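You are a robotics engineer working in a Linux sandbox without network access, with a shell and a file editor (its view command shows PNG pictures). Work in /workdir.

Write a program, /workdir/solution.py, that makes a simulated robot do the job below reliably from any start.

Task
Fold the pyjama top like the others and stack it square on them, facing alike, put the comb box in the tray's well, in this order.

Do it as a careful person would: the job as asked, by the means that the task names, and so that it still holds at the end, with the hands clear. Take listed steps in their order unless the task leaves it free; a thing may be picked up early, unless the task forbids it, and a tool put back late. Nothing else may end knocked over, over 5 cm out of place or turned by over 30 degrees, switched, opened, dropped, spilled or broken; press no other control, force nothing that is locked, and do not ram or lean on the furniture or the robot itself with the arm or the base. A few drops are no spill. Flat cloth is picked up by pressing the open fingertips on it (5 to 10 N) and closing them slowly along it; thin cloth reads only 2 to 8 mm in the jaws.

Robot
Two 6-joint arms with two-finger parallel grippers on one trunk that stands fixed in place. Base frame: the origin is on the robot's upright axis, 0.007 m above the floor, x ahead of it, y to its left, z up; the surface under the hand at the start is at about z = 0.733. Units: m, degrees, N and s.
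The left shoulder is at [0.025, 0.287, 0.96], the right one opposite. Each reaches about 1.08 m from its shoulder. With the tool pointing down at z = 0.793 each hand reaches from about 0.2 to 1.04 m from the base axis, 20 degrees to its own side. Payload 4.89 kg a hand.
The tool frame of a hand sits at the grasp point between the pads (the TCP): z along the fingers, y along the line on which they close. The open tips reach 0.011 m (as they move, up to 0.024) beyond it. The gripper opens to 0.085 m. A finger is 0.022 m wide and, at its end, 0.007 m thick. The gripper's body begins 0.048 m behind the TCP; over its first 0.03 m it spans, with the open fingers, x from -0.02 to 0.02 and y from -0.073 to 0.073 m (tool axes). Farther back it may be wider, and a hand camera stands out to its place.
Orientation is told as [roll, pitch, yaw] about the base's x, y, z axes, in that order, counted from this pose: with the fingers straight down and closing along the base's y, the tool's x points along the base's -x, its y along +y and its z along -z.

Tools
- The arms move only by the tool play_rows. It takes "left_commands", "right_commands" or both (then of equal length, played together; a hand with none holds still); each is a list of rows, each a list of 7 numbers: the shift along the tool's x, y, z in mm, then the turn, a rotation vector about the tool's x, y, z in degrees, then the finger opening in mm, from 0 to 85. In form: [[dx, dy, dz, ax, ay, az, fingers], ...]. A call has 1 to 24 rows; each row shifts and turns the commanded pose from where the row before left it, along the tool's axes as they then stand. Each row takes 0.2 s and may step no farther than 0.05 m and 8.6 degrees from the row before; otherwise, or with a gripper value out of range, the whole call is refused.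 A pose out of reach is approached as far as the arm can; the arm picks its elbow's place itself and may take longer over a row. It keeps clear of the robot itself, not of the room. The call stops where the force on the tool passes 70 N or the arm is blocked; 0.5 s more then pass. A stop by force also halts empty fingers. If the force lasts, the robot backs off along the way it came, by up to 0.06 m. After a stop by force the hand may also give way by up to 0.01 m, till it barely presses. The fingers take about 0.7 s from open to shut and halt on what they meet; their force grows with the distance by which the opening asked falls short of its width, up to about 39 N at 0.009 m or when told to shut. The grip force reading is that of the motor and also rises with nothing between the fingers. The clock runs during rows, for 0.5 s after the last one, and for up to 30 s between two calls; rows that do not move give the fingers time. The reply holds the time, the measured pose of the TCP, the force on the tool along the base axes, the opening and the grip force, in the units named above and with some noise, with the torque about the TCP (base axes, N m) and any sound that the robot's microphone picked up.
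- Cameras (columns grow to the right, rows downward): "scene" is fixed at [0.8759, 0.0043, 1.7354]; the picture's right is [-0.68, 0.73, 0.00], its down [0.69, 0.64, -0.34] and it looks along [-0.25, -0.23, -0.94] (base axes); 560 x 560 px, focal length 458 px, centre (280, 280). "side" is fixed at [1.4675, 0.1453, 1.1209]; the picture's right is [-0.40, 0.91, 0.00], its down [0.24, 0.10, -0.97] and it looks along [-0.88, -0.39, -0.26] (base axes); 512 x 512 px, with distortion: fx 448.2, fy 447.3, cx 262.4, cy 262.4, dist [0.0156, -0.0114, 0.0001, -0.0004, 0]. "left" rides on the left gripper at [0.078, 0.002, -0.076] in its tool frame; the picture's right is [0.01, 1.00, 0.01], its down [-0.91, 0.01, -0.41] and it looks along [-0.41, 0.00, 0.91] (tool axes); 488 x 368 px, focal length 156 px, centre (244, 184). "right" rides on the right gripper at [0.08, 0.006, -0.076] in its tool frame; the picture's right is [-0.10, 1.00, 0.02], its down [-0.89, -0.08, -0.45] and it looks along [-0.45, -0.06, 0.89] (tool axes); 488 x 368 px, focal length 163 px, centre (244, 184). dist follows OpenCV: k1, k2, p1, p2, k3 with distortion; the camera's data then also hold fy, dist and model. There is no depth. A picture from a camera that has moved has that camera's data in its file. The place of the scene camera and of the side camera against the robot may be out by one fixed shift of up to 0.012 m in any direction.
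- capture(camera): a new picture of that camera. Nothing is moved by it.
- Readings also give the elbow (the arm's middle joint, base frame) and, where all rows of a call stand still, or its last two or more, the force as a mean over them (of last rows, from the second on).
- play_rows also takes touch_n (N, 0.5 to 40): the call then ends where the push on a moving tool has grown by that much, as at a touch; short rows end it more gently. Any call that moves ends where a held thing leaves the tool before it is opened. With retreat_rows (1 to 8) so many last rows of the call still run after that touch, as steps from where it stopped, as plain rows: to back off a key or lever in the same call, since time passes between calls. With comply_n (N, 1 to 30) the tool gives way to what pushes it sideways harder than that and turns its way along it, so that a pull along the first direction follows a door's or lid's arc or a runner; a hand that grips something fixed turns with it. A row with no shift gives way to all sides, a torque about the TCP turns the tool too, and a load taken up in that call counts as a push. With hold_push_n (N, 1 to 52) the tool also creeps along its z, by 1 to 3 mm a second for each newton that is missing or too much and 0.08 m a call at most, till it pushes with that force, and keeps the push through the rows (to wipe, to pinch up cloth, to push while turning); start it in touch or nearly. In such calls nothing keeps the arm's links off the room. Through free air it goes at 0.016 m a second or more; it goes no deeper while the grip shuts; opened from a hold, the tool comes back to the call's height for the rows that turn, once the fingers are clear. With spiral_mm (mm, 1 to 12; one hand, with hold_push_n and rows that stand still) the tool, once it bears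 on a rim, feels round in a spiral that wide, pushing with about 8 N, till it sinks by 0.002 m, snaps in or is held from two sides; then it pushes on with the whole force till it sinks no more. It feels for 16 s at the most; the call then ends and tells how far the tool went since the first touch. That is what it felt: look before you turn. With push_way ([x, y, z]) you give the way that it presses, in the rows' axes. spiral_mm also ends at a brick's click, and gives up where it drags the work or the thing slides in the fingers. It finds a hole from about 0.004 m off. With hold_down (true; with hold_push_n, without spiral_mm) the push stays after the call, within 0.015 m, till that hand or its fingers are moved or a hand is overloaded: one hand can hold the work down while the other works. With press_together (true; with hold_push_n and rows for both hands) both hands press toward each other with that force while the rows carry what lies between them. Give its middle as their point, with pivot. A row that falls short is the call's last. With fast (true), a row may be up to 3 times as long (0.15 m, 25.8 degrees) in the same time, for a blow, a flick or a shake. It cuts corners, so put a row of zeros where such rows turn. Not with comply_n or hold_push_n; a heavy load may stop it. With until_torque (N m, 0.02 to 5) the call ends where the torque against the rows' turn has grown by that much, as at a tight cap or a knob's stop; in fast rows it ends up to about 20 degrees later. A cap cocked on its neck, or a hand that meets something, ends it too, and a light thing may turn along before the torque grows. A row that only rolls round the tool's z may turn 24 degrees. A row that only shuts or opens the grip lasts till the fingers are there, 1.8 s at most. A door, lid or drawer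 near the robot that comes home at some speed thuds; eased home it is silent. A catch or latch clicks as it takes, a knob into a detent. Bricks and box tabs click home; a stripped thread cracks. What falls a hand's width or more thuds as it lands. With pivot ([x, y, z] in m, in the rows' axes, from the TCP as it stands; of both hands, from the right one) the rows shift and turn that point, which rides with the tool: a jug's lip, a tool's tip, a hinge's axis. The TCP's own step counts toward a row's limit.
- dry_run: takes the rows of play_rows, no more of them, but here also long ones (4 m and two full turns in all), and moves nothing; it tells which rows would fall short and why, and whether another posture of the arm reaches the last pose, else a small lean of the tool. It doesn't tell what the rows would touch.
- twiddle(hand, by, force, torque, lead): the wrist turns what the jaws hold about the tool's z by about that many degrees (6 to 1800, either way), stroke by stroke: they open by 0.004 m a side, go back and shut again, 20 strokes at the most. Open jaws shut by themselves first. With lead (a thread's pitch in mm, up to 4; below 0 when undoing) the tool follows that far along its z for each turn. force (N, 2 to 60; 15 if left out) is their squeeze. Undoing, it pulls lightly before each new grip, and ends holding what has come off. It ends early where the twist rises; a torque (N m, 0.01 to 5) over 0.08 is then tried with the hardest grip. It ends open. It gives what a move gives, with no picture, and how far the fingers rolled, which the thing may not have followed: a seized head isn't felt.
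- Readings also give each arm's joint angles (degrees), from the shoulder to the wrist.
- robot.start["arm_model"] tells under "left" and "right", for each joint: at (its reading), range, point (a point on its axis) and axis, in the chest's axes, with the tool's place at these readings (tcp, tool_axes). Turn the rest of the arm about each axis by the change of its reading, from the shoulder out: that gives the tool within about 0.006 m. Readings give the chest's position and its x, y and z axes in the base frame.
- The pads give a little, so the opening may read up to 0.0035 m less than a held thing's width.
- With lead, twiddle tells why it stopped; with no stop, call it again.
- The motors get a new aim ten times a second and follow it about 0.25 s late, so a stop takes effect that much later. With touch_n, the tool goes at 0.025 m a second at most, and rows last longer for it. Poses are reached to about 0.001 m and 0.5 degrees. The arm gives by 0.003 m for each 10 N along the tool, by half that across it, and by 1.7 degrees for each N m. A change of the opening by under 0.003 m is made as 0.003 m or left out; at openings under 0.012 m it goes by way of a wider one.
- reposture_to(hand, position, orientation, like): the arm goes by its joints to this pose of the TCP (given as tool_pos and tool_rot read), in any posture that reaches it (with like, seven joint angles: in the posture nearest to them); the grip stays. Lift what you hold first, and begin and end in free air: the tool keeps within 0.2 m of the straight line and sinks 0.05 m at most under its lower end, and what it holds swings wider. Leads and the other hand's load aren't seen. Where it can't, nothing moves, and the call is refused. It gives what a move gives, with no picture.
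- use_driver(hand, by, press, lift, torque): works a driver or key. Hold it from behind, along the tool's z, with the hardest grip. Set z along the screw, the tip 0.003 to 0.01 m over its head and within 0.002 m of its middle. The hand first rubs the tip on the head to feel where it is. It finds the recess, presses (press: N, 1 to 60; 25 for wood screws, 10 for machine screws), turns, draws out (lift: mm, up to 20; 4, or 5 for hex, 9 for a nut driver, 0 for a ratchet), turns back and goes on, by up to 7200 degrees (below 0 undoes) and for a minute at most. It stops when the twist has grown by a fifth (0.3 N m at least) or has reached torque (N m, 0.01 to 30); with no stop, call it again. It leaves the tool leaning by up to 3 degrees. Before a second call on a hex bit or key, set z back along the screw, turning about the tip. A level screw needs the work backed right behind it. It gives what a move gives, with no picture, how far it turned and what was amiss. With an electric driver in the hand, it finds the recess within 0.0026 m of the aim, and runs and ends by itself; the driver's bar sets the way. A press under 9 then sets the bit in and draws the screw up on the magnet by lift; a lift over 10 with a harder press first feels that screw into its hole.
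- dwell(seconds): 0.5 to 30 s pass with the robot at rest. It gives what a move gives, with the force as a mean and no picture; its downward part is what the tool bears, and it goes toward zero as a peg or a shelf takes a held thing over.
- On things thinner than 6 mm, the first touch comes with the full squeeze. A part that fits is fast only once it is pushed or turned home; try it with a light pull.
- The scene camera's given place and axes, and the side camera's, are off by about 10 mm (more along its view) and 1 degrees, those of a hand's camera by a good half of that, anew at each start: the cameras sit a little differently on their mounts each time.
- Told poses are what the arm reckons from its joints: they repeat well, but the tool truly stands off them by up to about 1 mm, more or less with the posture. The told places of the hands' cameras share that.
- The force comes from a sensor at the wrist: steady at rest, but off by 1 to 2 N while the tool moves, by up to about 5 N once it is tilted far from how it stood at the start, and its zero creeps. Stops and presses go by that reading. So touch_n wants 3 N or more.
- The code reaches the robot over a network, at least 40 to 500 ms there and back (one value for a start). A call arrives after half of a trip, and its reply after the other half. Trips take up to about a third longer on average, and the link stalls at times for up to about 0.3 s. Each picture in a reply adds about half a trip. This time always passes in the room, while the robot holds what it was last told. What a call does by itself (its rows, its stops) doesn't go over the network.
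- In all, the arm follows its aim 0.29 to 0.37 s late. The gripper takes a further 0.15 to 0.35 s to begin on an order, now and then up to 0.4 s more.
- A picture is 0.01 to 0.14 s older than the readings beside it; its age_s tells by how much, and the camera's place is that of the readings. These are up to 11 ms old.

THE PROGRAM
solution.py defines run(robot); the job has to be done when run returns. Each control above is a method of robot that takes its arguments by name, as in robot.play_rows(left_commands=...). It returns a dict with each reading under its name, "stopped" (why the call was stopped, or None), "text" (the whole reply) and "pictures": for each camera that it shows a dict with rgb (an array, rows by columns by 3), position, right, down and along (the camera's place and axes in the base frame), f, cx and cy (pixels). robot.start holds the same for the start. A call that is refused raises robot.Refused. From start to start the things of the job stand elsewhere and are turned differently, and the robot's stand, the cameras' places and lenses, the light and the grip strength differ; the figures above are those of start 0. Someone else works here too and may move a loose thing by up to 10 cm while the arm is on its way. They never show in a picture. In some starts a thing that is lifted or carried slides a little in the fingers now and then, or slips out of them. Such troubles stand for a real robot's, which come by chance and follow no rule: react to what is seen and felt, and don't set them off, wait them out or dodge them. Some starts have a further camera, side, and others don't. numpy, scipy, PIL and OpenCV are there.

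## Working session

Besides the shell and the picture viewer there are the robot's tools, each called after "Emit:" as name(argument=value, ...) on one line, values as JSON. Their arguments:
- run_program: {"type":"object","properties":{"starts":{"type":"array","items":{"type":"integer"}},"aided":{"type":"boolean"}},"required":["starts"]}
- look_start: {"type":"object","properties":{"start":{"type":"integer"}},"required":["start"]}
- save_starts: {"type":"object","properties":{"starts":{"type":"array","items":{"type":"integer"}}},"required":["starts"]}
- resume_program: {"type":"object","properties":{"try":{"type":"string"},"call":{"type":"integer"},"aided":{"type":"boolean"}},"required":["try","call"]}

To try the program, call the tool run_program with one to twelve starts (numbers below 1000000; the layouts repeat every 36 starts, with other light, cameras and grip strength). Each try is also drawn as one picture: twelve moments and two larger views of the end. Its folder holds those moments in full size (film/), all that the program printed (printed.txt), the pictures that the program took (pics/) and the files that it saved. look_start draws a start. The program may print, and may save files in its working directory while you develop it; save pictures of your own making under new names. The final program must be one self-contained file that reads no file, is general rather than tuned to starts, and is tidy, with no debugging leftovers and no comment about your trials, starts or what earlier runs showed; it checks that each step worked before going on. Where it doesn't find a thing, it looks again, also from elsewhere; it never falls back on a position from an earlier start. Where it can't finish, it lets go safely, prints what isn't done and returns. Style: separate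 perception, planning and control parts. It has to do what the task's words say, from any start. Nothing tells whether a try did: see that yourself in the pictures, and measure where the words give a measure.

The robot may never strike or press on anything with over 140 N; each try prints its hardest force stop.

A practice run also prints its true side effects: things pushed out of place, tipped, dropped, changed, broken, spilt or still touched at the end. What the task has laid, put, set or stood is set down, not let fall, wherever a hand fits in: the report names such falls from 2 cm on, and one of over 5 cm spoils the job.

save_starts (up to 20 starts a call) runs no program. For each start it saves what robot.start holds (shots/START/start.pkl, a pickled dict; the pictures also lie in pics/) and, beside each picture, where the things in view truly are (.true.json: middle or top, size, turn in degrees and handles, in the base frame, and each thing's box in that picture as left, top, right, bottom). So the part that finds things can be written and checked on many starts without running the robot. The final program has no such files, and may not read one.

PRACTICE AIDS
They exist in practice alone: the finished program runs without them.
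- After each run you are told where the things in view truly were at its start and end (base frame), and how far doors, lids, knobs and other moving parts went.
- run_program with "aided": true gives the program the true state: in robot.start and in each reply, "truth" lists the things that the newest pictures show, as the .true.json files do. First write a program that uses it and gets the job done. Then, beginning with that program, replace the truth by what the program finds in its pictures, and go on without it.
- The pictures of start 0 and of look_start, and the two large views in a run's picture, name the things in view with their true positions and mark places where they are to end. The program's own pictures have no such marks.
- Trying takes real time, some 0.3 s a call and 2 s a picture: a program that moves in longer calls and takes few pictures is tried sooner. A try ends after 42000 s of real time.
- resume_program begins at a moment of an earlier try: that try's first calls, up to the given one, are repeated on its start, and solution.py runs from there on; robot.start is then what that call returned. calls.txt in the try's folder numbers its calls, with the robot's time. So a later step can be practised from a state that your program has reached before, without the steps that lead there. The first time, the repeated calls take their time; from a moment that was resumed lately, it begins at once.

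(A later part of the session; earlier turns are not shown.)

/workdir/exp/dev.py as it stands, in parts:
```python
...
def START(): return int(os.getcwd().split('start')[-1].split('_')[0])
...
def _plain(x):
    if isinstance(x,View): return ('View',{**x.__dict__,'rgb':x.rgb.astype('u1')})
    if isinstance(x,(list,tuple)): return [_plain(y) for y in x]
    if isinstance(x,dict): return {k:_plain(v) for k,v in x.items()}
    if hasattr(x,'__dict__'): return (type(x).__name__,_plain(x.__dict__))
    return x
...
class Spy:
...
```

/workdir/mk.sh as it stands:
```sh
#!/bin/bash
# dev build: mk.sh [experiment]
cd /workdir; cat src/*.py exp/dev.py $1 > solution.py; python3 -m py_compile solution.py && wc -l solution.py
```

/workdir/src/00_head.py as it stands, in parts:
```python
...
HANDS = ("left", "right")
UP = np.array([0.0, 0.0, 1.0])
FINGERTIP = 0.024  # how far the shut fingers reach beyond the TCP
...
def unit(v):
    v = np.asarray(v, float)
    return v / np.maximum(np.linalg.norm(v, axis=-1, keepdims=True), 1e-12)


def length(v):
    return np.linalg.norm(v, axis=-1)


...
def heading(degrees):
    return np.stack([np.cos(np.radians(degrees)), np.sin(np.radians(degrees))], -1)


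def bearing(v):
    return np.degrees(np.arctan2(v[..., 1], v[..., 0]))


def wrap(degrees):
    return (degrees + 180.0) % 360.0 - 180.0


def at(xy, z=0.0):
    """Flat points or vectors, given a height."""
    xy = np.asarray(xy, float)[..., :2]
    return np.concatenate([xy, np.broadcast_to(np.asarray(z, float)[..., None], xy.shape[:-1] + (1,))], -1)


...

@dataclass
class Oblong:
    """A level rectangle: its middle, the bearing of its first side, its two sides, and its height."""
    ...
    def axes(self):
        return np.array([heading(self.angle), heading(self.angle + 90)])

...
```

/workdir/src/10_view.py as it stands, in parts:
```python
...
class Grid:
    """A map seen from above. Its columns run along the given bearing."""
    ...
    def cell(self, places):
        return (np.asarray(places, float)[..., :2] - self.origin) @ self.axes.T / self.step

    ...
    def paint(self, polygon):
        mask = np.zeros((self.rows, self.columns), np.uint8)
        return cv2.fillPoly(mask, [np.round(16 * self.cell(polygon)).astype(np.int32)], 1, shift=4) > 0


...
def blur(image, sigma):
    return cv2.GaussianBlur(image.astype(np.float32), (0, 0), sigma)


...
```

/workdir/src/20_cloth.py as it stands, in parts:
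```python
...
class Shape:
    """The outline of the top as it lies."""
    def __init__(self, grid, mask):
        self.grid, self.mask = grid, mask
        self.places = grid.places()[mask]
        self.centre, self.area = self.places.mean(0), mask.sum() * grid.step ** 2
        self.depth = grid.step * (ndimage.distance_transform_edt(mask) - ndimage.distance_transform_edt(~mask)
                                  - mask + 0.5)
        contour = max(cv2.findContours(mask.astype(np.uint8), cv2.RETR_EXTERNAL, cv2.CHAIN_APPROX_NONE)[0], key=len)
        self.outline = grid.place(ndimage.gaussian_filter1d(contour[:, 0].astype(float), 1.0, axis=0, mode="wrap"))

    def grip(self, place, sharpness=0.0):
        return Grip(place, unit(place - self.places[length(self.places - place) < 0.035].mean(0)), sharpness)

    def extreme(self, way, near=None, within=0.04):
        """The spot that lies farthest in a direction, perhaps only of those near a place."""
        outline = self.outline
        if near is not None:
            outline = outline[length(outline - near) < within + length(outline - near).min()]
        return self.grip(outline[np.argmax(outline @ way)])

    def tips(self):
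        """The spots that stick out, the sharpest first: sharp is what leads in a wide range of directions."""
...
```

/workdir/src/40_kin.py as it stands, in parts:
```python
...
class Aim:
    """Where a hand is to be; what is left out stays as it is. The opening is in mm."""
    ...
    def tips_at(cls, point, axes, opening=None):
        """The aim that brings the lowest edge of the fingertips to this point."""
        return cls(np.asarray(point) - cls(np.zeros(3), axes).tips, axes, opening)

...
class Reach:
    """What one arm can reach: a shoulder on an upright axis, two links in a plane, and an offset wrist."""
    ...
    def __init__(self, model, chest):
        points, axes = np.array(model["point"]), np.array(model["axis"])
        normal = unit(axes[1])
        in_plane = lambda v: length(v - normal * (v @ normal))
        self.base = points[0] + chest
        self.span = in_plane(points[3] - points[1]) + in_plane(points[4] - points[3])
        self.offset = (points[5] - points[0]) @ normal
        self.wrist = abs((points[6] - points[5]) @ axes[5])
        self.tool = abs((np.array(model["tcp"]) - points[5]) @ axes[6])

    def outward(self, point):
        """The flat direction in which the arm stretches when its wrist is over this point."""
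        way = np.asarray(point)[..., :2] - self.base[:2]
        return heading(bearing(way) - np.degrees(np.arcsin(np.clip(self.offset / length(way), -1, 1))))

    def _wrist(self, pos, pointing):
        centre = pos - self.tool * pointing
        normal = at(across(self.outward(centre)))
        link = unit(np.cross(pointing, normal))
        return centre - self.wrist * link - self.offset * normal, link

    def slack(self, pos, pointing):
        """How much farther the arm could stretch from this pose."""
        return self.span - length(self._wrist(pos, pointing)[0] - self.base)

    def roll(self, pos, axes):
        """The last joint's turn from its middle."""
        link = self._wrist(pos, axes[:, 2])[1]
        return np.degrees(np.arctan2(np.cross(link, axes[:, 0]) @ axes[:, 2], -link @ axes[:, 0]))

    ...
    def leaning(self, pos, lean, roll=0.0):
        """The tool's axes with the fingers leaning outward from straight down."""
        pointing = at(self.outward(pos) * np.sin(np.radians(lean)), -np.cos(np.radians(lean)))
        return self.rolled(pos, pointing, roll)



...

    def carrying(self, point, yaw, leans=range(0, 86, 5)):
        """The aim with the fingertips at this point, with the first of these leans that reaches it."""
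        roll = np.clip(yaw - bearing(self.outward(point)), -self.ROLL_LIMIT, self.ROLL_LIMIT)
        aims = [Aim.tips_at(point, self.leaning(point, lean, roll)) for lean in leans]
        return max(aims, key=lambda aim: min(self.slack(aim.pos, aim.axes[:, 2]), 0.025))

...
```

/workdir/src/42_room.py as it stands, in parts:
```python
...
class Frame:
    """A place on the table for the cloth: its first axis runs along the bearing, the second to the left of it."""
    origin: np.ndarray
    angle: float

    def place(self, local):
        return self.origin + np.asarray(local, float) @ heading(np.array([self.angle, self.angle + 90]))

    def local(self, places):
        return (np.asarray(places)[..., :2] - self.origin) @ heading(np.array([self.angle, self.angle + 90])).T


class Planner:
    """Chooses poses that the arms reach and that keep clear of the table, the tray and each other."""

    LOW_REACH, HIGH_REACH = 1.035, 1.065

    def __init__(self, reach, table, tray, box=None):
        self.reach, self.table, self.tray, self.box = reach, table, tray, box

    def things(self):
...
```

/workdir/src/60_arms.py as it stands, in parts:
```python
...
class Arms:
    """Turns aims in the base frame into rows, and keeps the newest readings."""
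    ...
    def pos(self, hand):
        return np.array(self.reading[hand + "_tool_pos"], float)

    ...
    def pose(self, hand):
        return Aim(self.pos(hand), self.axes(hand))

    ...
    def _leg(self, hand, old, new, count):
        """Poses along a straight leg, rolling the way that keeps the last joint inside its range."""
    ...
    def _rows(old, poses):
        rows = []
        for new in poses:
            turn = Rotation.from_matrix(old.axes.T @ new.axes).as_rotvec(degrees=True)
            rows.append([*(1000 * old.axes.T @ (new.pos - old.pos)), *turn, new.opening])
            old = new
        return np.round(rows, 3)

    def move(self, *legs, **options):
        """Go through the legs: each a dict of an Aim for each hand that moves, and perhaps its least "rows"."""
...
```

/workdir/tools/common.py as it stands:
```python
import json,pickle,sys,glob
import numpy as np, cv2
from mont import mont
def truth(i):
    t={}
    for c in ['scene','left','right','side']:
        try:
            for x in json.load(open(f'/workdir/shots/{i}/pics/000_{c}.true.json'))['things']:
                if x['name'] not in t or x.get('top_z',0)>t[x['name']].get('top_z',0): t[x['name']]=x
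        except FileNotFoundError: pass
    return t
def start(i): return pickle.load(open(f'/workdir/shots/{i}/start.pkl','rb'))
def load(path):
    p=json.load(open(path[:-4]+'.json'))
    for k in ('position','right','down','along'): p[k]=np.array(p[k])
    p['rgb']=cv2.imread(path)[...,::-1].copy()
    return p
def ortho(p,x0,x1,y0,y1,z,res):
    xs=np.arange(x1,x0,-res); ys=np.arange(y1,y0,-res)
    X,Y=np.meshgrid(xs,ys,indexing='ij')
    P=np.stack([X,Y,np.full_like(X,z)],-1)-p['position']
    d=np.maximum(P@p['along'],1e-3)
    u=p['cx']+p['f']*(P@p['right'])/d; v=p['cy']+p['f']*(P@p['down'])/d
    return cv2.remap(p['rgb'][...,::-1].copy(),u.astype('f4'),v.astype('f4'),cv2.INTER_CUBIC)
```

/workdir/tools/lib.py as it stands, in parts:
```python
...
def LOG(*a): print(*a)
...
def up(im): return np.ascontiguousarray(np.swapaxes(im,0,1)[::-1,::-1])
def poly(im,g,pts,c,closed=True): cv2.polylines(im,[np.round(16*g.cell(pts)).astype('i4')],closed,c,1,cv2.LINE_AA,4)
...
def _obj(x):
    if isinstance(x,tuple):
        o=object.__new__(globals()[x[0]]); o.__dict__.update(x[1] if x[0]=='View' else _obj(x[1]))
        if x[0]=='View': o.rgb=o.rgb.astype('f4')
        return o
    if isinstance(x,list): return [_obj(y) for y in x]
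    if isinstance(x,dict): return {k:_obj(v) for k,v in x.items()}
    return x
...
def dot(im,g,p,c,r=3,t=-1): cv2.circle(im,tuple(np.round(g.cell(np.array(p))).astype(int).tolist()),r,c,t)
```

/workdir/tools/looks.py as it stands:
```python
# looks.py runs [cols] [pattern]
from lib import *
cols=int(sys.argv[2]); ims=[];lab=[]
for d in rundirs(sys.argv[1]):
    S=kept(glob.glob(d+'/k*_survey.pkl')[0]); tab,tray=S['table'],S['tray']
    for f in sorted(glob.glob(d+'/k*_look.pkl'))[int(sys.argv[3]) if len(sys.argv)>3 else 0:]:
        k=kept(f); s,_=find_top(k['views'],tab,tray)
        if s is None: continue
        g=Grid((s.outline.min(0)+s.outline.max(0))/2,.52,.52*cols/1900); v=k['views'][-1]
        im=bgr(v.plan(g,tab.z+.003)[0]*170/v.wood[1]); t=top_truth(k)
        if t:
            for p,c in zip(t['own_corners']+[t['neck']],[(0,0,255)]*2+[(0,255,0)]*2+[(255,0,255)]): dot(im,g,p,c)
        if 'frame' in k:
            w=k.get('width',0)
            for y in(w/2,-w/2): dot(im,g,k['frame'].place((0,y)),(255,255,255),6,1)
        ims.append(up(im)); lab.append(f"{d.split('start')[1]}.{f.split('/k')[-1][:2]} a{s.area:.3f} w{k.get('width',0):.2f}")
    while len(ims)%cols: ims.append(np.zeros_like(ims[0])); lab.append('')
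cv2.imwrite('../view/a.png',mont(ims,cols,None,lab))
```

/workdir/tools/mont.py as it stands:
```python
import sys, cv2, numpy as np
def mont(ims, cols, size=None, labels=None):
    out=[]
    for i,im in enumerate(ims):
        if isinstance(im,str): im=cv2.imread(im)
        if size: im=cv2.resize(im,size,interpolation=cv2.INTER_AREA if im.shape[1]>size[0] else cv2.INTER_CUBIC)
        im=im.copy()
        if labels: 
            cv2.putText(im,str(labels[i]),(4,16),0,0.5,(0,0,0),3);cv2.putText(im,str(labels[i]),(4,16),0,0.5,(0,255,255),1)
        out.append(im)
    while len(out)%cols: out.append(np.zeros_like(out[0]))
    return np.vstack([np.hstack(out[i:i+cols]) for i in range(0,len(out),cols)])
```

View /workdir/view/a.png

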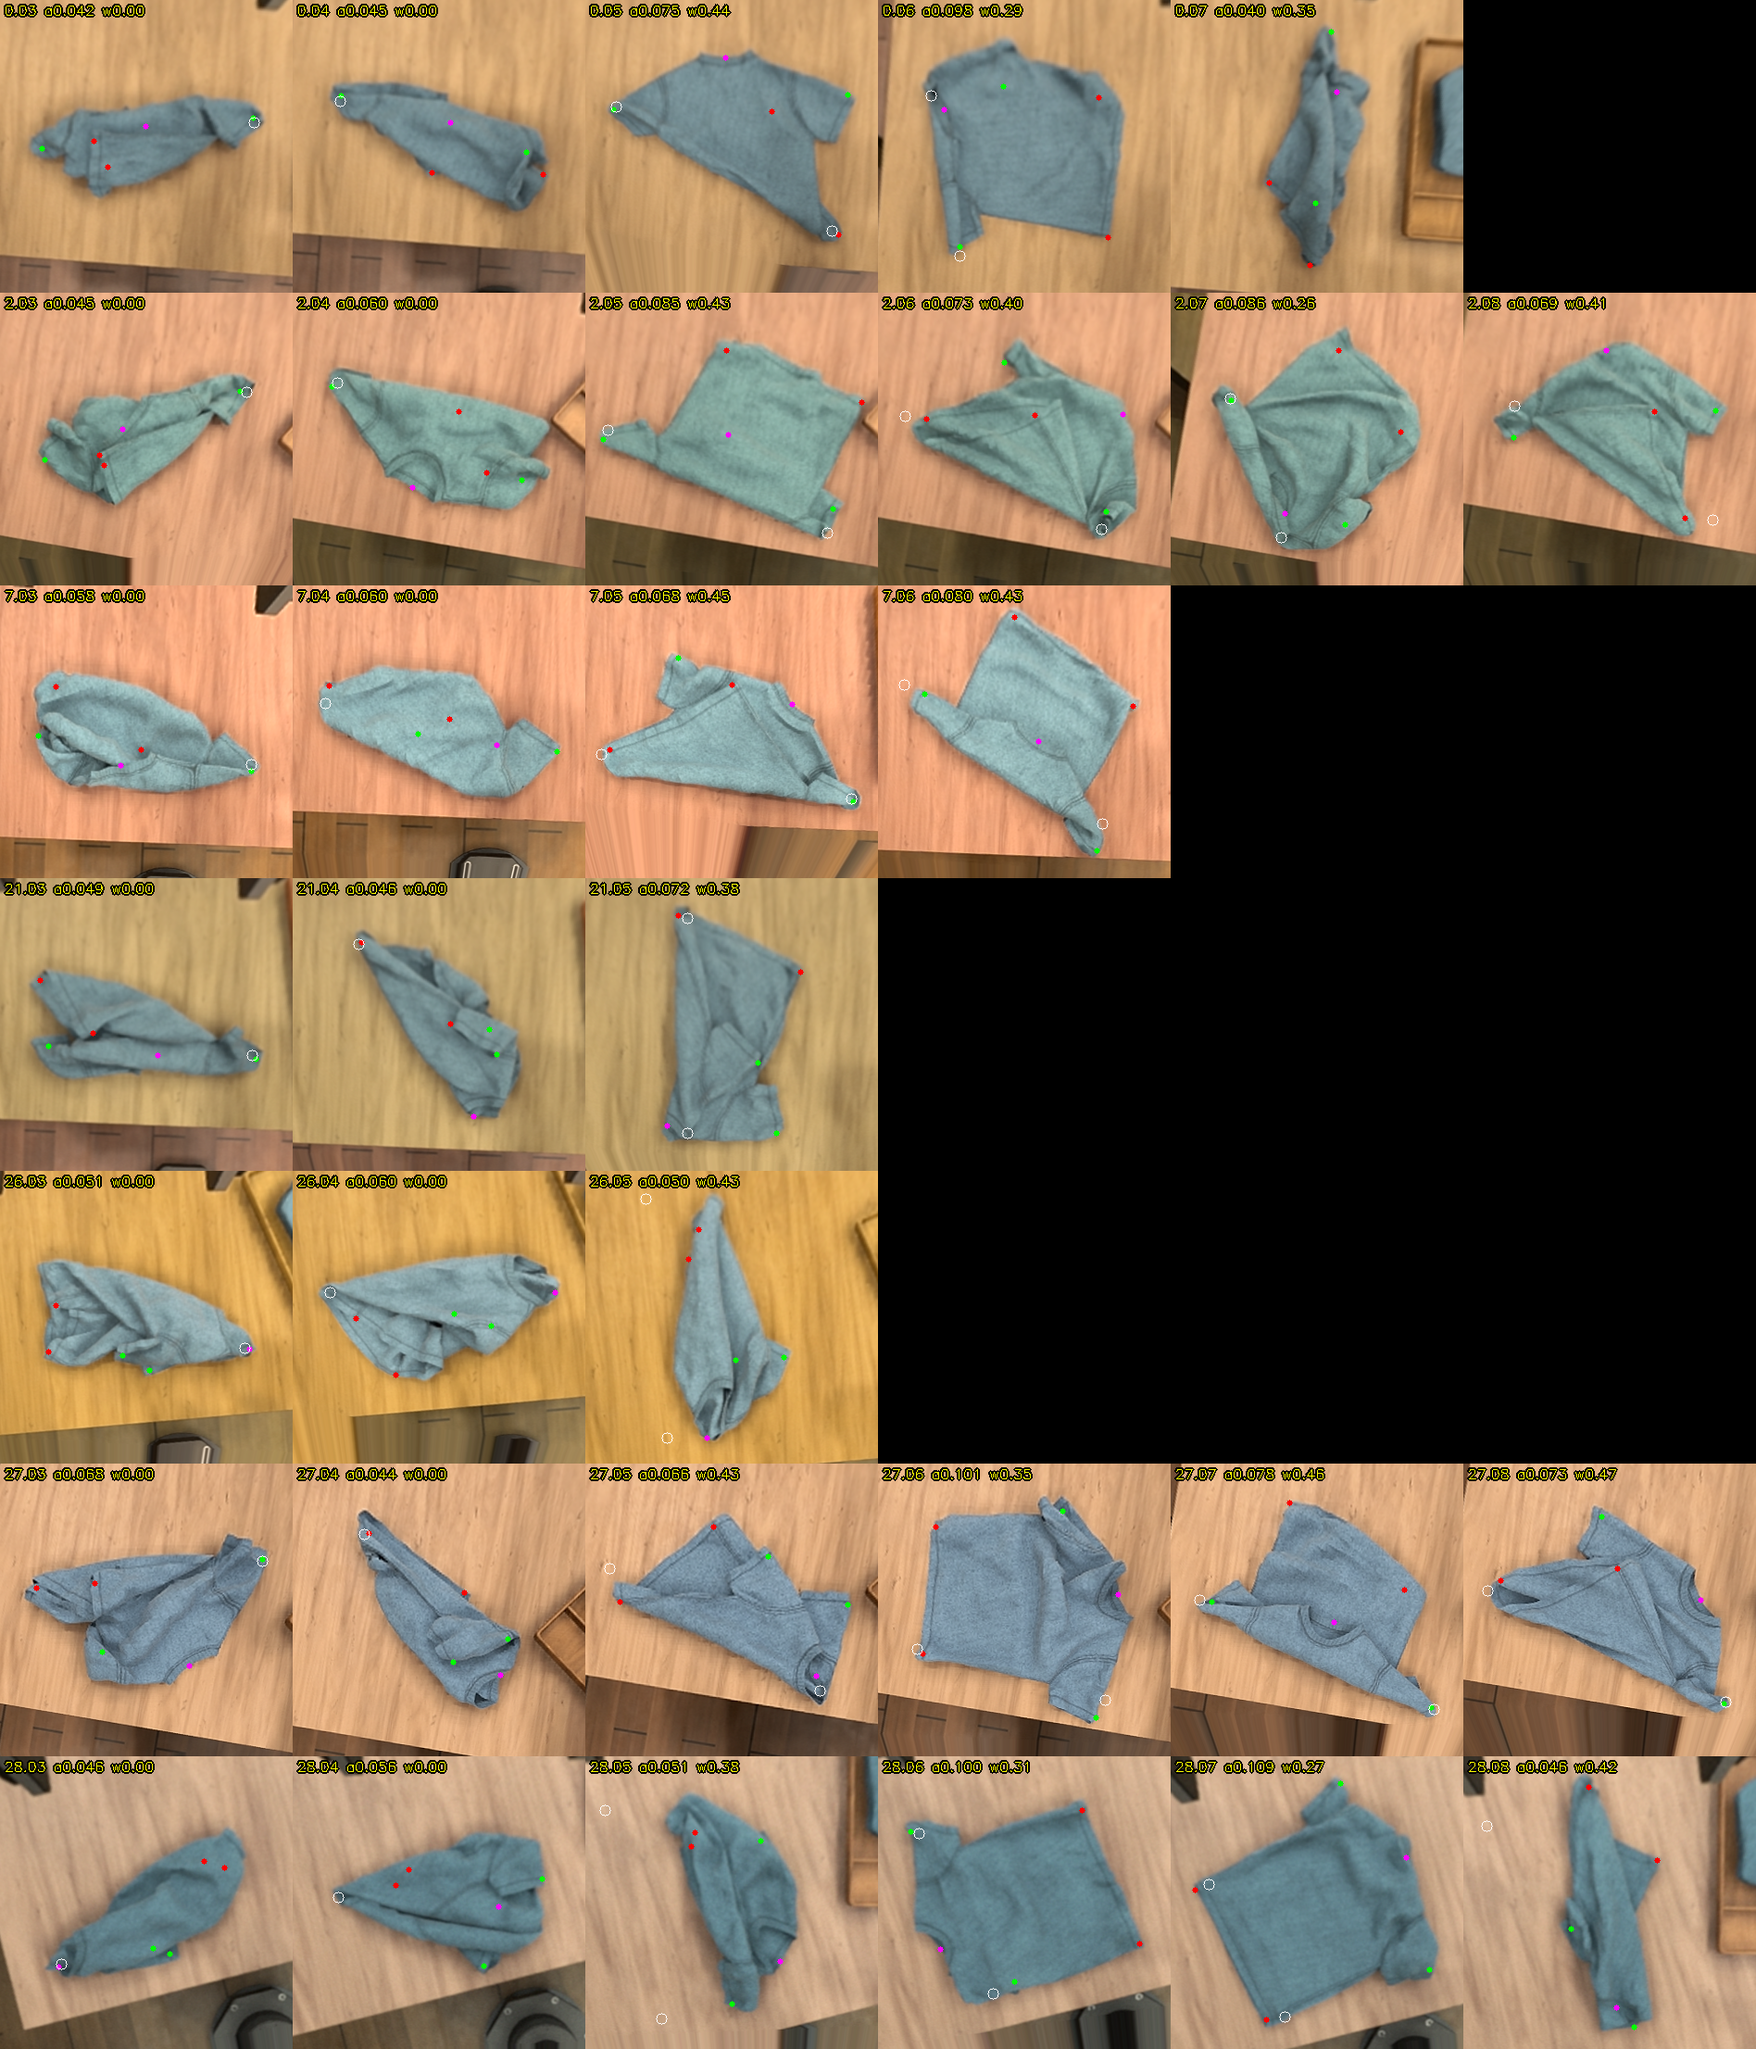

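```bash
cd /workdir; cat > tools/lg.sh <<'E'
#!/bin/bash
sed -e 's/stop=None//' -e 's/stopped in row/row/' -e 's/the force on the tool changed by as much as was asked.*as the tool got/TOUCH/' -e 's/, /,/g' -e 's/\([0-9]\.[0-9][0-9][0-9]\)[0-9]\([],]\)/\1\2/g' -e 's/  */ /g' /workdir/runs/$1/log.txt
E
chmod +x tools/lg.sh; for s in 5 6 9; do echo == $s; tools/lg.sh 011_start$s | tail -5 | cut -c1-220; done; for s in 26 28; do echo == $s; tools/lg.sh 011_start$s | grep -B1 'OUT OF' | cut -c1-220; done; grep -h "no pair" runs/011*/log.txt | cut -c1-400; cd tools; python3 - <<'E'
from lib import *
s=pickle.load(open('/workdir/shots/0/start.pkl','rb'))
print(s['arm_model']['left']['range'],s['arm_model']['right']['range'])
reach={h:Reach(s['arm_model'][h],np.array(s['chest position'])) for h in HANDS}
for h,p,r in (('left',[1.0033, 0.0394, 1.1048],[40.6, -31.7, -72.5]),('right',[0.6714, 0.043, 1.1296],[1.0, 1.8, -123.7]),('left',[0.921, 0.1553, 1.179],[19.3, -49.5, -36.4]),('right',[0.7375, 0.0807, 1.1904],[21.5, 10.4, -88.1]),('left',[1.0023, 0.0397, 1.1853],[40.7, -31.8, -72.5])):
    R=Rotation.from_euler("xyz", r, degrees=True).as_matrix() * [-1, 1, -1]; p=np.array(p); print(h,reach[h].slack(p,R[:,2]),reach[h].roll(p,R))
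E
```

```text
== 5
 400 #36 t=80.4 l:[0.754,0.293,0.769][0.0,-0.1,-2.5] F[-0.6,0.1,4.7] w0.0308 g0.8 r:[0.780,-0.095,0.768][0.2,-0.3,4.1] F[-0.2,-0.2,3.9] w0.0304 g0.2
 465 #37 t=87.8 l:[0.754,0.292,0.769][0.2,-0.3,-2.6] F[-0.9,-0.5,6.5] w0.008 g2.8 r:[0.780,-0.095,0.768][0.3,-0.4,4.1] F[-0.4,-0.2,4.9] w0.0304 g0.4
 490 #38 t=90.7 l:[0.754,0.292,0.769][0.2,-0.3,-2.6] F[-0.9,-0.7,6.4] w0.008 g2.3 r:[0.780,-0.093,0.768][0.2,-0.4,4.2] F[-0.9,1.1,6.5] w0.0024 g25.6
 509 #39 t=93.0 stop=row 4 (left hand): the held thing left the tool; the commanded pose is now the measured one l:[0.754,0.293,0.901][0.3,-0.1,-2.6] F[-0.3,0.1,0.0] w0.0 g6.7 r:[0.780,-0.094,0.901][0.1,-0.2,4.2] F[-0.6,
 509 trouble row 4 (left hand): the held thing left the tool; the commanded pose is now the measured one
== 6
 24 keep 2 look open [0.24]
 25 Frame(origin=array([0.78 ,0.057]),angle=90)
 27 #17 t=22.2 l:[0.861,0.174,0.856][-0.3,0.0,-40.8] F[-0.2,-0.3,-0.4] w0.0304 g0.1 r:[0.610,-0.420,1.012][-0.4,-9.6,-14.3] F[-0.6,-0.4,0.3] w0.0851 g0.2
 39 #18 t=23.9 l:[0.862,0.176,0.761][-0.5,0.0,-40.8] F[-0.8,0.3,9.5] w0.0314 g0.8 r:[0.610,-0.420,1.012][-0.4,-9.6,-14.3] F[-0.6,-0.5,-0.7] w0.0851 g0.1
 69 #19 t=26.9 l:[0.861,0.176,0.757][0.0,-0.1,-40.7] F[-1.3,-0.2,6.9] w0.0 g31.7 r:[0.610,-0.420,1.012][-0.4,-9.6,-14.3] F[-0.6,-0.2,-0.6] w0.0851 g0.0
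== 9
 368 #35 t=71.1 l:[0.792,0.385,0.852][-0.3,0.0,-8.1] F[0.3,0.2,-0.2] w0.0297 g0.1 r:[0.709,0.020,0.854][-0.1,-0.1,-5.5] F[-0.1,0.7,-0.5] w0.0297 g0.0
 378 #36 t=72.8 l:[0.793,0.384,0.757][-0.1,0.3,-8.1] F[0.4,-0.5,4.0] w0.03 g0.6 r:[0.707,0.022,0.756][0.4,0.2,-5.5] F[0.3,0.3,3.7] w0.03 g0.7
 412 #37 t=76.0 l:[0.793,0.383,0.757][-0.2,0.3,-7.6] F[0.3,-0.1,7.1] w0.0026 g22.0 r:[0.707,0.022,0.756][0.5,0.2,-5.5] F[0.0,0.2,4.3] w0.03 g0.4
 449 #38 t=78.9 l:[0.793,0.383,0.757][-0.2,0.3,-7.6] F[0.2,0.0,7.0] w0.0026 g20.8 r:[0.708,0.023,0.756][0.4,0.0,-5.4] F[-0.2,0.9,8.1] w0.0 g21.8
 449 trouble the right hand holds no cloth
== 26
 619 #42 t=104.1 l:[1.043,0.216,1.244][70.1,0.8,-94.2] F[-0.5,0.2,-2.0] w0.0028 g19.4 r:[0.636,0.179,1.260][16.4,19.2,-101.7] F[1.4,0.9,-0.6] w0.0024 g19.8
 654 #43 t=108.2 OUT OF REACH l:[1.042,0.365,0.828][27.1,4.1,-94.3] F[-0.4,-1.2,-0.6] w0.0024 g20.0 r:[0.631,0.294,0.851][4.9,8.7,-104.2] F[0.4,0.7,-0.9] w0.0024 g19.3
== 28
 626 #39 t=100.6 l:[0.931,0.358,1.250][35.0,-0.6,-84.2] F[-1.2,-0.4,0.0] w0.0015 g81.4 r:[0.628,0.224,1.252][27.5,11.9,-73.7] F[0.7,0.1,-1.7] w0.002 g78.6
 638 #40 t=102.9 stop=row 2 (right hand): TOUCH OUT OF REACH l:[0.958,0.370,1.250][34.8,-0.6,-84.3] F[-3.5,-1.7,0.0] w0.0015 g81.1 r:[0.602,0.212,1.252][27.6,11.9,-73.7] F[3.0,0.4,-1.4] w0.002 g78.7
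--
 667 #42 t=106.8 l:[0.961,0.316,1.252][40.0,4.1,-93.0] F[-2.2,-0.7,-0.6] w0.0015 g81.1 r:[0.600,0.218,1.257][20.3,14.4,-83.8] F[3.0,0.2,-2.2] w0.002 g79.3
 689 #43 t=109.6 OUT OF REACH l:[0.952,0.388,0.874][5.2,1.0,-94.4] F[-1.8,-0.8,0.5] w0.0015 g81.1 r:[0.586,0.292,0.869][0.3,-0.1,-86.2] F[1.3,1.2,-0.1] w0.002 g79.3
 700 #44 t=112.3 OUT OF REACH l:[0.953,0.388,0.928][5.2,0.9,-94.4] F[0.3,-0.2,-0.2] w0.0265 g0.2 r:[0.586,0.292,0.878][0.2,0.0,-86.1] F[-0.5,0.1,-1.4] w0.026 g0.3
--
 835 #51 t=133.0 l:[0.868,0.362,1.258][5.3,24.2,-161.3] F[-0.7,-0.1,0.0] w0.0008 g97.1 r:[0.681,0.237,1.254][25.4,31.9,-100.7] F[0.8,-0.3,-2.5] w0.002 g97.1
 868 #52 t=136.3 stop=row 2 (left hand): TOUCH OUT OF REACH l:[0.914,0.394,1.256][5.3,24.0,-161.2] F[-2.9,-1.7,-0.2] w0.0008 g96.8 r:[0.638,0.206,1.254][25.5,31.9,-100.6] F[3.9,1.0,-1.6] w0.002 g96.7
--
 1311 #75 t=215.6 l:[0.960,0.331,1.250][35.0,-19.9,-59.9] F[-0.9,-0.6,0.2] w0.002 g77.2 r:[0.593,0.247,1.254][21.7,21.0,-90.5] F[0.9,0.5,-2.3] w0.0008 g93.1
 1323 #76 t=217.8 stop=row 2 (right hand): TOUCH OUT OF REACH l:[0.987,0.338,1.250][34.9,-19.9,-59.9] F[-2.6,-0.7,0.2] w0.002 g77.3 r:[0.567,0.240,1.254][21.8,21.0,-90.5] F[3.2,1.0,-1.8] w0.0008 g93.4
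--
 1350 #78 t=222.3 l:[0.998,0.279,1.255][45.8,-23.4,-68.7] F[-2.4,-0.6,0.9] w0.002 g77.6 r:[0.589,0.218,1.259][16.4,18.9,-96.7] F[1.5,0.0,-1.5] w0.0008 g93.7
 1365 #79 t=224.8 OUT OF REACH l:[0.999,0.343,0.902][15.7,-8.1,-59.7] F[-1.2,-0.2,0.2] w0.002 g77.5 r:[0.587,0.269,0.918][0.0,0.0,-99.2] F[0.2,0.6,-1.0] w0.0008 g92.6
  529 no pair [(Grip(place=array([0.966, 0.161]), outward=array([ 0.302, -0.953]), sharpness=60.0), Grip(place=array([0.681, 0.193]), outward=array([-0.419, -0.908]), sharpness=58.0)), (Grip(place=array([0.966, 0.161]), outward=array([ 0.302, -0.953]), sharpness=60.0), Grip(place=array([0.661, 0.229]), outward=array([-0.984, -0.181]), sharpness=24.0)), (Grip(place=array([0.966, 0.161]), outward=ar
[[-170.0, 170.0], [-95.0, 112.0], [0.0, 0.0], [2.0, 164.0], [-66.0, 273.0], [-170.0, 170.0], [-175.0, 175.0]] [[-170.0, 170.0], [-95.0, 112.0], [0.0, 0.0], [2.0, 164.0], [-66.0, 273.0], [-170.0, 170.0], [-175.0, 175.0]]
left 0.025285402196941864 -46.19438991435817
right 0.052441043965902545 -150.7948421607508
left 0.11826484797817349 -18.22311275539267
right 0.053532197884282984 -117.42947574606491
left 0.00010391523820019177 -46.129099020635614
```

```bash
cd /workdir
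cat > exp/e10.py <<'E'

def run(robot):
    robot=Spy(robot); arms=Arms(robot); rng=np.random.default_rng(START())
    LOG(robot.start['arm_model'])
    out=[]
    home={'left':arms.reach['left'].carrying(np.array([.8,.45,1.0]),-20),'right':arms.reach['right'].carrying(np.array([.65,-.15,1.0]),0)}
    arms.move(home,fast=True)
    for i in range(250):
        a=rng.uniform(-110,90); w=rng.uniform(.15,.45); c=np.array([rng.uniform(.6,.95),rng.uniform(-.05,.45)]); z=.74+rng.choice([0.01,.1,.3,.5])
        aims={}
        for h,s in zip(HANDS,(1,-1)):
            p=at(c+s*w/2*heading(a+90),z); r=arms.reach[h]
            aims[h]=r.carrying(p,bearing(r.outward(p))+rng.uniform(-130,130),range(int(rng.choice([0,0,20,40])),86,5))
        if min(arms.reach[h].slack(x.pos,x.axes[:,2]) for h,x in aims.items())<.02: continue
        legs={h:arms._leg(h,Aim(arms.pos(h),arms.axes(h),85),replace(aims[h],opening=85),24) for h in HANDS}
        try: r=robot.dry_run(**{h+'_commands':arms._rows(arms.pose(h),legs[h]).tolist() for h in HANDS})
        except robot.Refused as e: LOG('refused',e); continue
        out.append((_plain(legs),{k:v for k,v in r.items() if k!='pictures'}))
    pickle.dump((out,robot.start['arm_model'],robot.start['chest position']),open('dry.pkl','wb'))
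E
./mk.sh exp/e10.py; ls runs/011_start28/film
```

```text
999 solution.py
00_0s.png
01_16s.png
02_44s.png
03_59s.png
04_78s.png
05_95s.png
06_115s.png
07_133s.png
08_162s.png
09_183s.png
10_218s.png
11_230s.png
```

Emit:
run_program(starts=[28], aided=true)

```text
start 28: the program ran to its end; ended at 36 s after 214 calls; force stops 0; side effects: none; picture: runs/012_start28/film.png
truly, at the start (base frame, m): blue pyjama top middle [0.762, 0.269, 0.764], its own corners (two of the hem, then the upper outer ends) [[0.765, 0.389, 0.737], [0.778, 0.265, 0.76], [0.703, 0.302, 0.753], [0.813, 0.232, 0.735]], the middle of its top edge [0.667, 0.204, 0.744], 20% lying open; comb box middle [0.94, -0.233, 0.743], turned -43.0 degrees; tray's well top [0.786, -0.002, 0.739], turned -91.0 degrees
truly, at the end (base frame, m): blue pyjama top middle [0.762, 0.269, 0.764], its own corners (two of the hem, then the upper outer ends) [[0.765, 0.389, 0.737], [0.778, 0.265, 0.76], [0.703, 0.302, 0.753], [0.813, 0.232, 0.735]], the middle of its top edge [0.667, 0.204, 0.744], 20% lying open; comb box middle [0.94, -0.233, 0.743], turned -43.0 degrees; tray's well top [0.786, -0.002, 0.739], turned -91.0 degrees; bamboo tray middle [0.922, -0.004, 0.744], turned -91.0 degrees; folded pyjama top middle [0.956, -0.002, 0.768]; folded pyjama top middle [0.959, -0.005, 0.748]
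```

```bash
cd /workdir/tools; python3 - <<'E'
from lib import *
import re,collections
out,model,chest=pickle.load(open('../runs/012_start28/dry.pkl','rb'))
for k,v in model['left'].items(): print(k,v)
c=collections.Counter(re.sub(r'[-\d.]+','#',r['text'])[:260] for l,r in out)
for k,v in c.most_common(14): print(v,k)
print(out[0][1].keys())
print(next(r for l,r in out if len(r['text'])>200))
E
```

```text
at [-9.51, 16.9, 0.0, 80.08, 97.01, 89.99, -9.5]
range [[-170.0, 170.0], [-95.0, 112.0], [0.0, 0.0], [2.0, 164.0], [-66.0, 273.0], [-170.0, 170.0], [-175.0, 175.0]]
point [[0.06, 0.42, 0.0], [0.0828, 0.2839, 0.0], [0.0828, 0.2839, 0.0], [0.183, 0.4335, 0.4066], [0.5667, 0.4978, 0.359], [0.5877, 0.3726, 0.359], [0.6864, 0.3891, 0.2591]]
axis [[0.0, 0.0, -1.0], [-0.1652, 0.9863, 0.0], [0.0, 0.0, 0.0], [-0.1652, 0.9863, 0.0], [0.1652, -0.9863, 0.0], [0.9863, 0.1653, 0.0005], [-0.0005, 0.0, 1.0]]
slides [False, False, False, False, False, False, False]
tcp [0.6865, 0.3891, 0.117]
tool_axes [[-1.0, -0.0003, -0.0005], [-0.0003, 1.0, 0.0], [0.0005, 0.0, -1.0]]
203 every row is in reach
3 left hand would fall short: row # (row #: the arm would meet the other arm; short by # m and # degrees; another posture of the arm reaches the last pose)
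right hand would fall short: row # (row #: the arm would meet the other arm; short by # m and # degrees; a
3 left hand would fall short: row # (row #: the arm would meet the other arm; short by # m and # degrees; another posture of the arm reaches the last pose)
right hand would fall short: row #, # (row #: the arm would meet the other arm; short by # m and # degrees
2 left hand would fall short: row #, # (row #: the arm would meet the other arm; short by # m and # degrees; another posture of the arm reaches the last pose)
right hand would fall short: row #, # (row #: the arm would meet the other arm; short by # m and # degr
1 left hand would fall short: row #, # (row #: the arm would meet the other arm; short by # m and # degrees; another posture of the arm reaches the last pose)
right hand would fall short: row # (row #: the arm would meet the other arm; short by # m and # degrees
1 left hand would fall short: row # (row #: the arm would meet the other arm; short by # m and # degrees; another posture of the arm reaches the last pose)
dict_keys(['stopped', 'text', 'every row is in reach', 'truth'])
{'stopped': None, 'text': 'left hand would fall short: row 24 (row 24: the arm would meet the other arm; short by 0.008 m and 0.0 degrees; another posture of the arm reaches the last pose)\nright hand would fall short: row 24 (row 24: the arm would meet the other arm; short by 0.013 m and 1.0 degrees; another posture of the arm reaches the last pose)', 'left hand would fall short': 'row 24 (row 24: the arm would meet the other arm; short by 0.008 m and 0.0 degrees; another posture of the arm reaches the last pose)', 'right hand would fall short': 'row 24 (row 24: the arm would meet the other arm; short by 0.013 m and 1.0 degrees; another posture of the arm reaches the last pose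)', 'truth': [{'name': 'blue pyjama top', 'centre': [0.762, 0.269, 0.764], 'corners': [[0.732, 0.383, 0.74], [0.654, 0.231, 0.735], [0.824, 0.218, 0.744], [0.839, 0.311, 0.745]], 'top_z': 0.841, 'own_corners': [[0.765, 0.389, 0.737], [0.778, 0.265, 0.76], [0.703, 0.302, 0.753], [0.813, 0.232, 0.735]], 'lies_open': 0.2, 'neck': [0.667, 0.204, 0.744]}, {'name': 'comb box', 'centre': [0.94, -0.233, 0.743], 'size': [0.118, 0.034, 0.018], 'yaw': -43.0, 'tilt': 0, 'foot_top_z': [0.734, 0.752]}, {'name': "tray's well", 'top': [0.786, -0.002, 0.739], 'size': [0.212, 0.068], 'yaw': -91.0}, {'name': 'bamboo tray', 'centre': [0.922, -0.004, 0.744], 'size': [0.226, 0.353, 0.021], 'yaw': -91.0, 'tilt': 0, 'foot_top_z': [0.734, 0.754]}, {'name': 'folded pyjama top', 'centre': [0.956, -0.002, 0.768], 'corners': [[0.856, 0.062, 0.767], [0.856, -0.067, 0.764], [1.03, -0.089, 0.776], [1.055, 0.053, 0.774]], 'top_z': 0.778}, {'name': 'folded pyjama top', 'centre': [0.959, -0.005, 0.748], 'corners': [[0.861, 0.062, 0.749], [0.858, -0.068, 0.746], [1.031, -0.093, 0.757], [1.035, 0.073, 0.756]], 'top_z': 0.758}]}
```

View /workdir/runs/011_start28/film/07_133s.png

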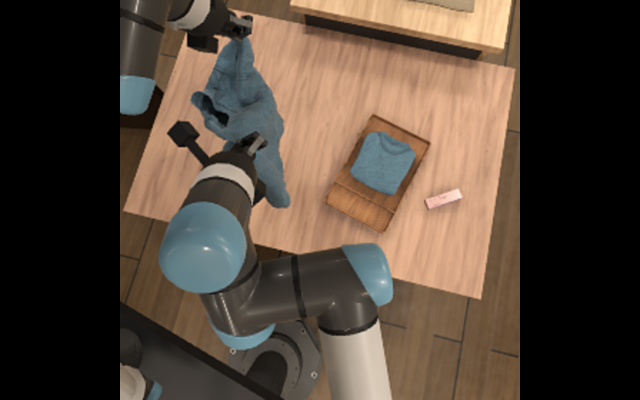

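```bash
cd /workdir; python3 - <<'E'
s=open('src/40_kin.py').read()
s=s.replace('''        self.span = in_plane(points[3] - points[1]) + in_plane(points[4] - points[3])
''','''        self.upper, self.fore = in_plane(points[3] - points[1]), in_plane(points[4] - points[3])
''').replace('return self.span -','return self.upper + self.fore -')
a=s.index('    def carrying'); 
s=s[:a]+'''    def holding(self, point, lean, yaw):
        """The aim that has the fingertips at this point."""
        roll = np.clip(yaw - bearing(self.outward(point)), -self.ROLL_LIMIT, self.ROLL_LIMIT)
        return Aim.tips_at(point, self.leaning(point, lean, roll))

    def least_lean(self, point):
        """The least outward lean with which the fingertips get to this point with some stretch to spare."""
        leans = np.arange(0.0, 86.0)
        sine, cosine, tool = np.sin(np.radians(leans)), np.cos(np.radians(leans)), self.tool + FINGERTIP
        out, rise = (point[:2] - self.base[:2]) @ self.outward(point), point[2] - self.base[2]
        stretch = np.hypot(out - tool * sine - self.wrist * cosine, rise + tool * cosine - self.wrist * sine)
        return leans[np.argmax(np.minimum(self.upper + self.fore - stretch, 0.04))]

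    def body(self, aim, opening=0.03):
        """The middles and radii of balls that fill the hand, its camera and the arm; the fingers come first."""
        half = opening / 2
        jaw = ((half, 0.013, 0.011), (half + 0.002, -0.008, 0.012), (half + 0.016, -0.035, 0.018), (0.046, -0.063, 0.022))
        hand = np.array([(0, side * y, z, radius) for y, z, radius in jaw for side in (1, -1)] +
                        [(0, 0, -0.075, 0.028), (0, 0, -0.115, 0.042), (0.078, 0, -0.088, 0.026), (0, 0, -0.17, 0.045),
                         (0, 0, -0.22, 0.05), (0, 0, -0.26, 0.05)])
        wrist, link = self._wrist(aim.pos, aim.axes[:, 2])
        way, normal = unit(wrist - self.base), unit(np.cross(UP, wrist - self.base))
        far = min(length(wrist - self.base), self.upper + self.fore)
        foot = (far ** 2 + self.upper ** 2 - self.fore ** 2) / (2 * far)
        elbow = self.base + foot * way + np.sqrt(max(self.upper ** 2 - foot ** 2, 0)) * np.cross(way, normal)
        aside = self.offset * normal
        links = ((wrist + aside, wrist + aside + self.wrist * link, 0.05, 3), (wrist, wrist + aside, 0.05, 3),
                 (elbow, wrist, 0.048, 7), (elbow + 1.1 * aside, elbow, 0.065, 3), (self.base + aside, elbow + aside, 0.06, 6))
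        arm = np.vstack([np.linspace([*a, radius], [*b, radius], count, endpoint=False) for a, b, radius, count in links])
        return np.vstack([aim.pos + hand[:, :3] @ aim.axes.T, arm[:, :3]]), np.r_[hand[:, 3], arm[:, 3]]
'''
open('src/40_kin.py','w').write(s)
E
cd tools; python3 - <<'E'
from lib import *
from lib import _obj
import re
out,model,chest=pickle.load(open('../runs/012_start28/dry.pkl','rb'))
reach={h:Reach(model[h],np.array(chest)) for h in HANDS}
def gap(a):
    (one, r1), (other, r2) = (reach[h].body(a[h],.085) for h in HANDS); d=length(one[:, None] - other) - r1[:, None] - r2
    return round(d.min(),3),tuple(map(int,np.unravel_index(d.argmin(),d.shape)))
ok=[];bad=[]
for l,r in out:
    l=_obj(l); m=re.search(r'row (\d+)',r['text']) if 'short' in r['text'] else None
    i=int(m.group(1))-1 if m else 23
    (bad if m else ok).append(gap({h:l[h][i] for h in HANDS})+((re.findall(r'short by ([\d.]+)',r['text'])[0],) if m else ()))
print(str(sorted(ok)[:14]).replace('np.float64','')); print(str(sorted(bad)).replace('np.float64',''))
def A(p,r): return Aim(np.array(p),Rotation.from_euler("xyz", r, degrees=True).as_matrix() * [-1, 1, -1])
for L,R in ((A([0.952,0.388,0.874],[5.2,1.0,-94.4]),A([0.586,0.292,0.869],[0.3,-0.1,-86.2])),(A([1.042,0.365,0.828],[27.1,4.1,-94.3]),A([0.631,0.294,0.851],[4.9,8.7,-104.2])),(A([1.0033, 0.0394, 1.1048],[40.6, -31.7, -72.5]),A([0.6714, 0.043, 1.1296],[1.0, 1.8, -123.7])),(A([0.921, 0.1553, 1.179],[19.3, -49.5, -36.4]),A([0.7375, 0.0807, 1.1904],[21.5, 10.4, -88.1]))):
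    print(gap({'left':L,'right':R}),reach['right'].roll(R.pos,R.axes))
E
```

```text
[((-0.013), (10, 11)), ((-0.011), (13, 10)), ((-0.005), (13, 10)), ((-0.003), (14, 1)), ((0.015), (27, 14)), ((0.019), (14, 12)), ((0.025), (27, 5)), ((0.026), (12, 16)), ((0.027), (14, 12)), ((0.028), (1, 10)), ((0.029), (14, 10)), ((0.03), (24, 10)), ((0.031), (14, 5)), ((0.033), (7, 10))]
[((-0.026), (14, 13), '0.008'), ((-0.024), (27, 14), '0.008'), ((-0.02), (27, 14), '0.006'), ((-0.017), (14, 9), '0.008'), ((-0.007), (14, 10), '0.008'), ((0.0), (14, 11), '0.005'), ((0.009), (14, 10), '0.018'), ((0.011), (14, 6), '0.013'), ((0.014), (14, 9), '0.006'), ((0.021), (35, 13), '0.008')]
(np.float64(0.012), (27, 15)) -131.11713651723824
(np.float64(0.01), (27, 15)) -147.38972076580026
(np.float64(-0.015), (14, 10)) -150.78929722996563
(np.float64(-0.018), (16, 10)) -117.42434417259504
```

```bash
cd /workdir; cat >> src/20_cloth.py <<'E'


class Pattern:
    """The cut of a flat top: x runs from the middle of the hem to the collar, y to the left."""

    HEM, ARMPIT, CUFF, SLEEVE, SHOULDER, NECK = HALF = np.array(
        [(0.0, 0.140), (0.225, 0.144), (0.215, 0.183), (0.290, 0.213), (0.341, 0.116), (0.382, 0.048)])
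    OUTLINE = np.vstack([HALF, [(0.375, 0.0)], HALF[::-1] * (1, -1)])
    LENGTH = 0.38

    def __init__(self):
        self.grid = Grid((0.19, 0.0), 1.0, 0.002)
        self.shape = Shape(self.grid, self.grid.paint(self.OUTLINE))

    def scores(self, shape, poses, tolerance):
        """For poses (x, y, bearing): the length of outline that the shape shares with the pattern, less what spills."""
        places, normals = shape.outline[::4], shape.normals[::4]
        axes = heading(poses[:, 2:] + (0, 90))
        local = np.einsum("pnj,pij->pni", places - poses[:, None, :2], axes)
        columns, rows = np.moveaxis(np.round(self.grid.cell(local)).astype(int).clip(0, self.grid.rows - 1), -1, 0)
        depth = self.shape.depth[rows, columns]
        alike = np.einsum("pni,pij,nj->pn", self.shape.slope[rows, columns], axes, normals).clip(0) ** 8
        return 0.009 * (alike / (1 + (depth / tolerance) ** 2) - 0.6 * (-depth / 0.04 - 0.3).clip(0, 1)).sum(1)

    def fits(self, shape):
        """The ways in which the pattern can lie on the shape, the best first."""
        poses = np.array([(*(tip.place - Frame(0, angle).place(corner * (1, side))), angle)
                          for tip, side in product(shape.tips(), (1, -1))
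                          for corner, points in ((self.HEM, 135), (self.SLEEVE, 75), (self.NECK, 15))
                          for angle in bearing(tip.outward) - side * points + np.arange(-48, 49, 4)])
        fits, nudges = [], np.array(list(product((0, -1, 1), repeat=3))) * (1, 1, 250)
        poses = poses[np.argsort(-self.scores(shape, poses, 0.015))]
        while len(fits) < 6 and len(poses):
            pose = poses[0]
            for step in (0.012, 0.008, 0.008, 0.004, 0.004, 0.004, 0.002, 0.002):
                scores = self.scores(shape, pose + step * nudges, 0.01)
                pose = pose + step * nudges[np.argmax(scores)]
            fits.append(Lie(shape, Frame(pose[:2], wrap(pose[2])), scores.max()))
            poses = poses[1:][(length(poses[1:, :2] - pose[:2]) > 0.06) | (np.abs(wrap(poses[1:, 2] - pose[2])) > 22)]
        return sorted(fits, key=lambda lie: -lie.score)


@dataclass
class Lie:
    """One reading of how the top lies: the frame of its pattern, and the length of outline that agrees with it."""
    shape: Shape
    frame: Frame
    score: float

    def _corner(self, spot, points, side, within):
        place = self.frame.place(spot * (1, side))
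        grip = self.shape.extreme(heading(self.frame.angle + side * points), place, 0.03)
        return grip if length(grip.place - place) < within else None

    def hem(self, side):
        """A corner of the hem (1 left, -1 right), if it shows where it should be."""
        return self._corner(Pattern.HEM, 135, side, 0.04)

    def sleeve(self, side):
        return self._corner(Pattern.SLEEVE, 70, side, 0.06)
E
python3 - <<'E'
s=open('/workdir/src/20_cloth.py').read()
s=s.replace('''axis=0, mode="wrap"))
''','''axis=0, mode="wrap"))
        self.slope = -unit(np.stack(np.gradient(blur(self.depth, 3))[::-1], -1)) @ grid.axes
        self.normals = self.slope[contour[:, 0, 1], contour[:, 0, 0]]
''')
open('/workdir/src/20_cloth.py','w').write(s)
r=open('/workdir/src/42_room.py').read()
a=r.index('@dataclass\nclass Frame'); b=r.index('class Planner')
fr=r[a:b]; open('/workdir/src/42_room.py','w').write(r[:a]+r[b:])
h=open('/workdir/src/00_head.py').read()
h=h.replace('@dataclass\nclass Oblong',fr.replace('A place on the table for the cloth','Level axes').replace('its first axis','the first')+'@dataclass\nclass Oblong')
open('/workdir/src/00_head.py','w').write(h)
s=open('/workdir/tools/looks.py').read()
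s=s.replace("cols=int","PAT=Pattern(); cols=int").replace("        ims.append(up(im)); lab","""        L=PAT.fits(s); poly(im,g,L[0].frame.place(PAT.OUTLINE),(0,255,255))
        for side in (1,-1):
            for q,c in((L[0].hem(side),(0,0,255)),(L[0].sleeve(side),(0,255,0))):
                if q: dot(im,g,q.place,c,8,2)
        ims.append(up(im)); lab""").replace("""w{k.get('width',0):.2f}")""","""w{k.get('width',0):.2f} s{L[0].score:.2f} {L[1].score:.2f}")""")
open('/workdir/tools/looks.py','w').write(s)
E
cd tools; time python3 looks.py '011_start0,011_start2,011_start7,011_start2?' 6 1
```

```text
real	0m8.068s
user	0m8.108s
sys	0m0.345s
```

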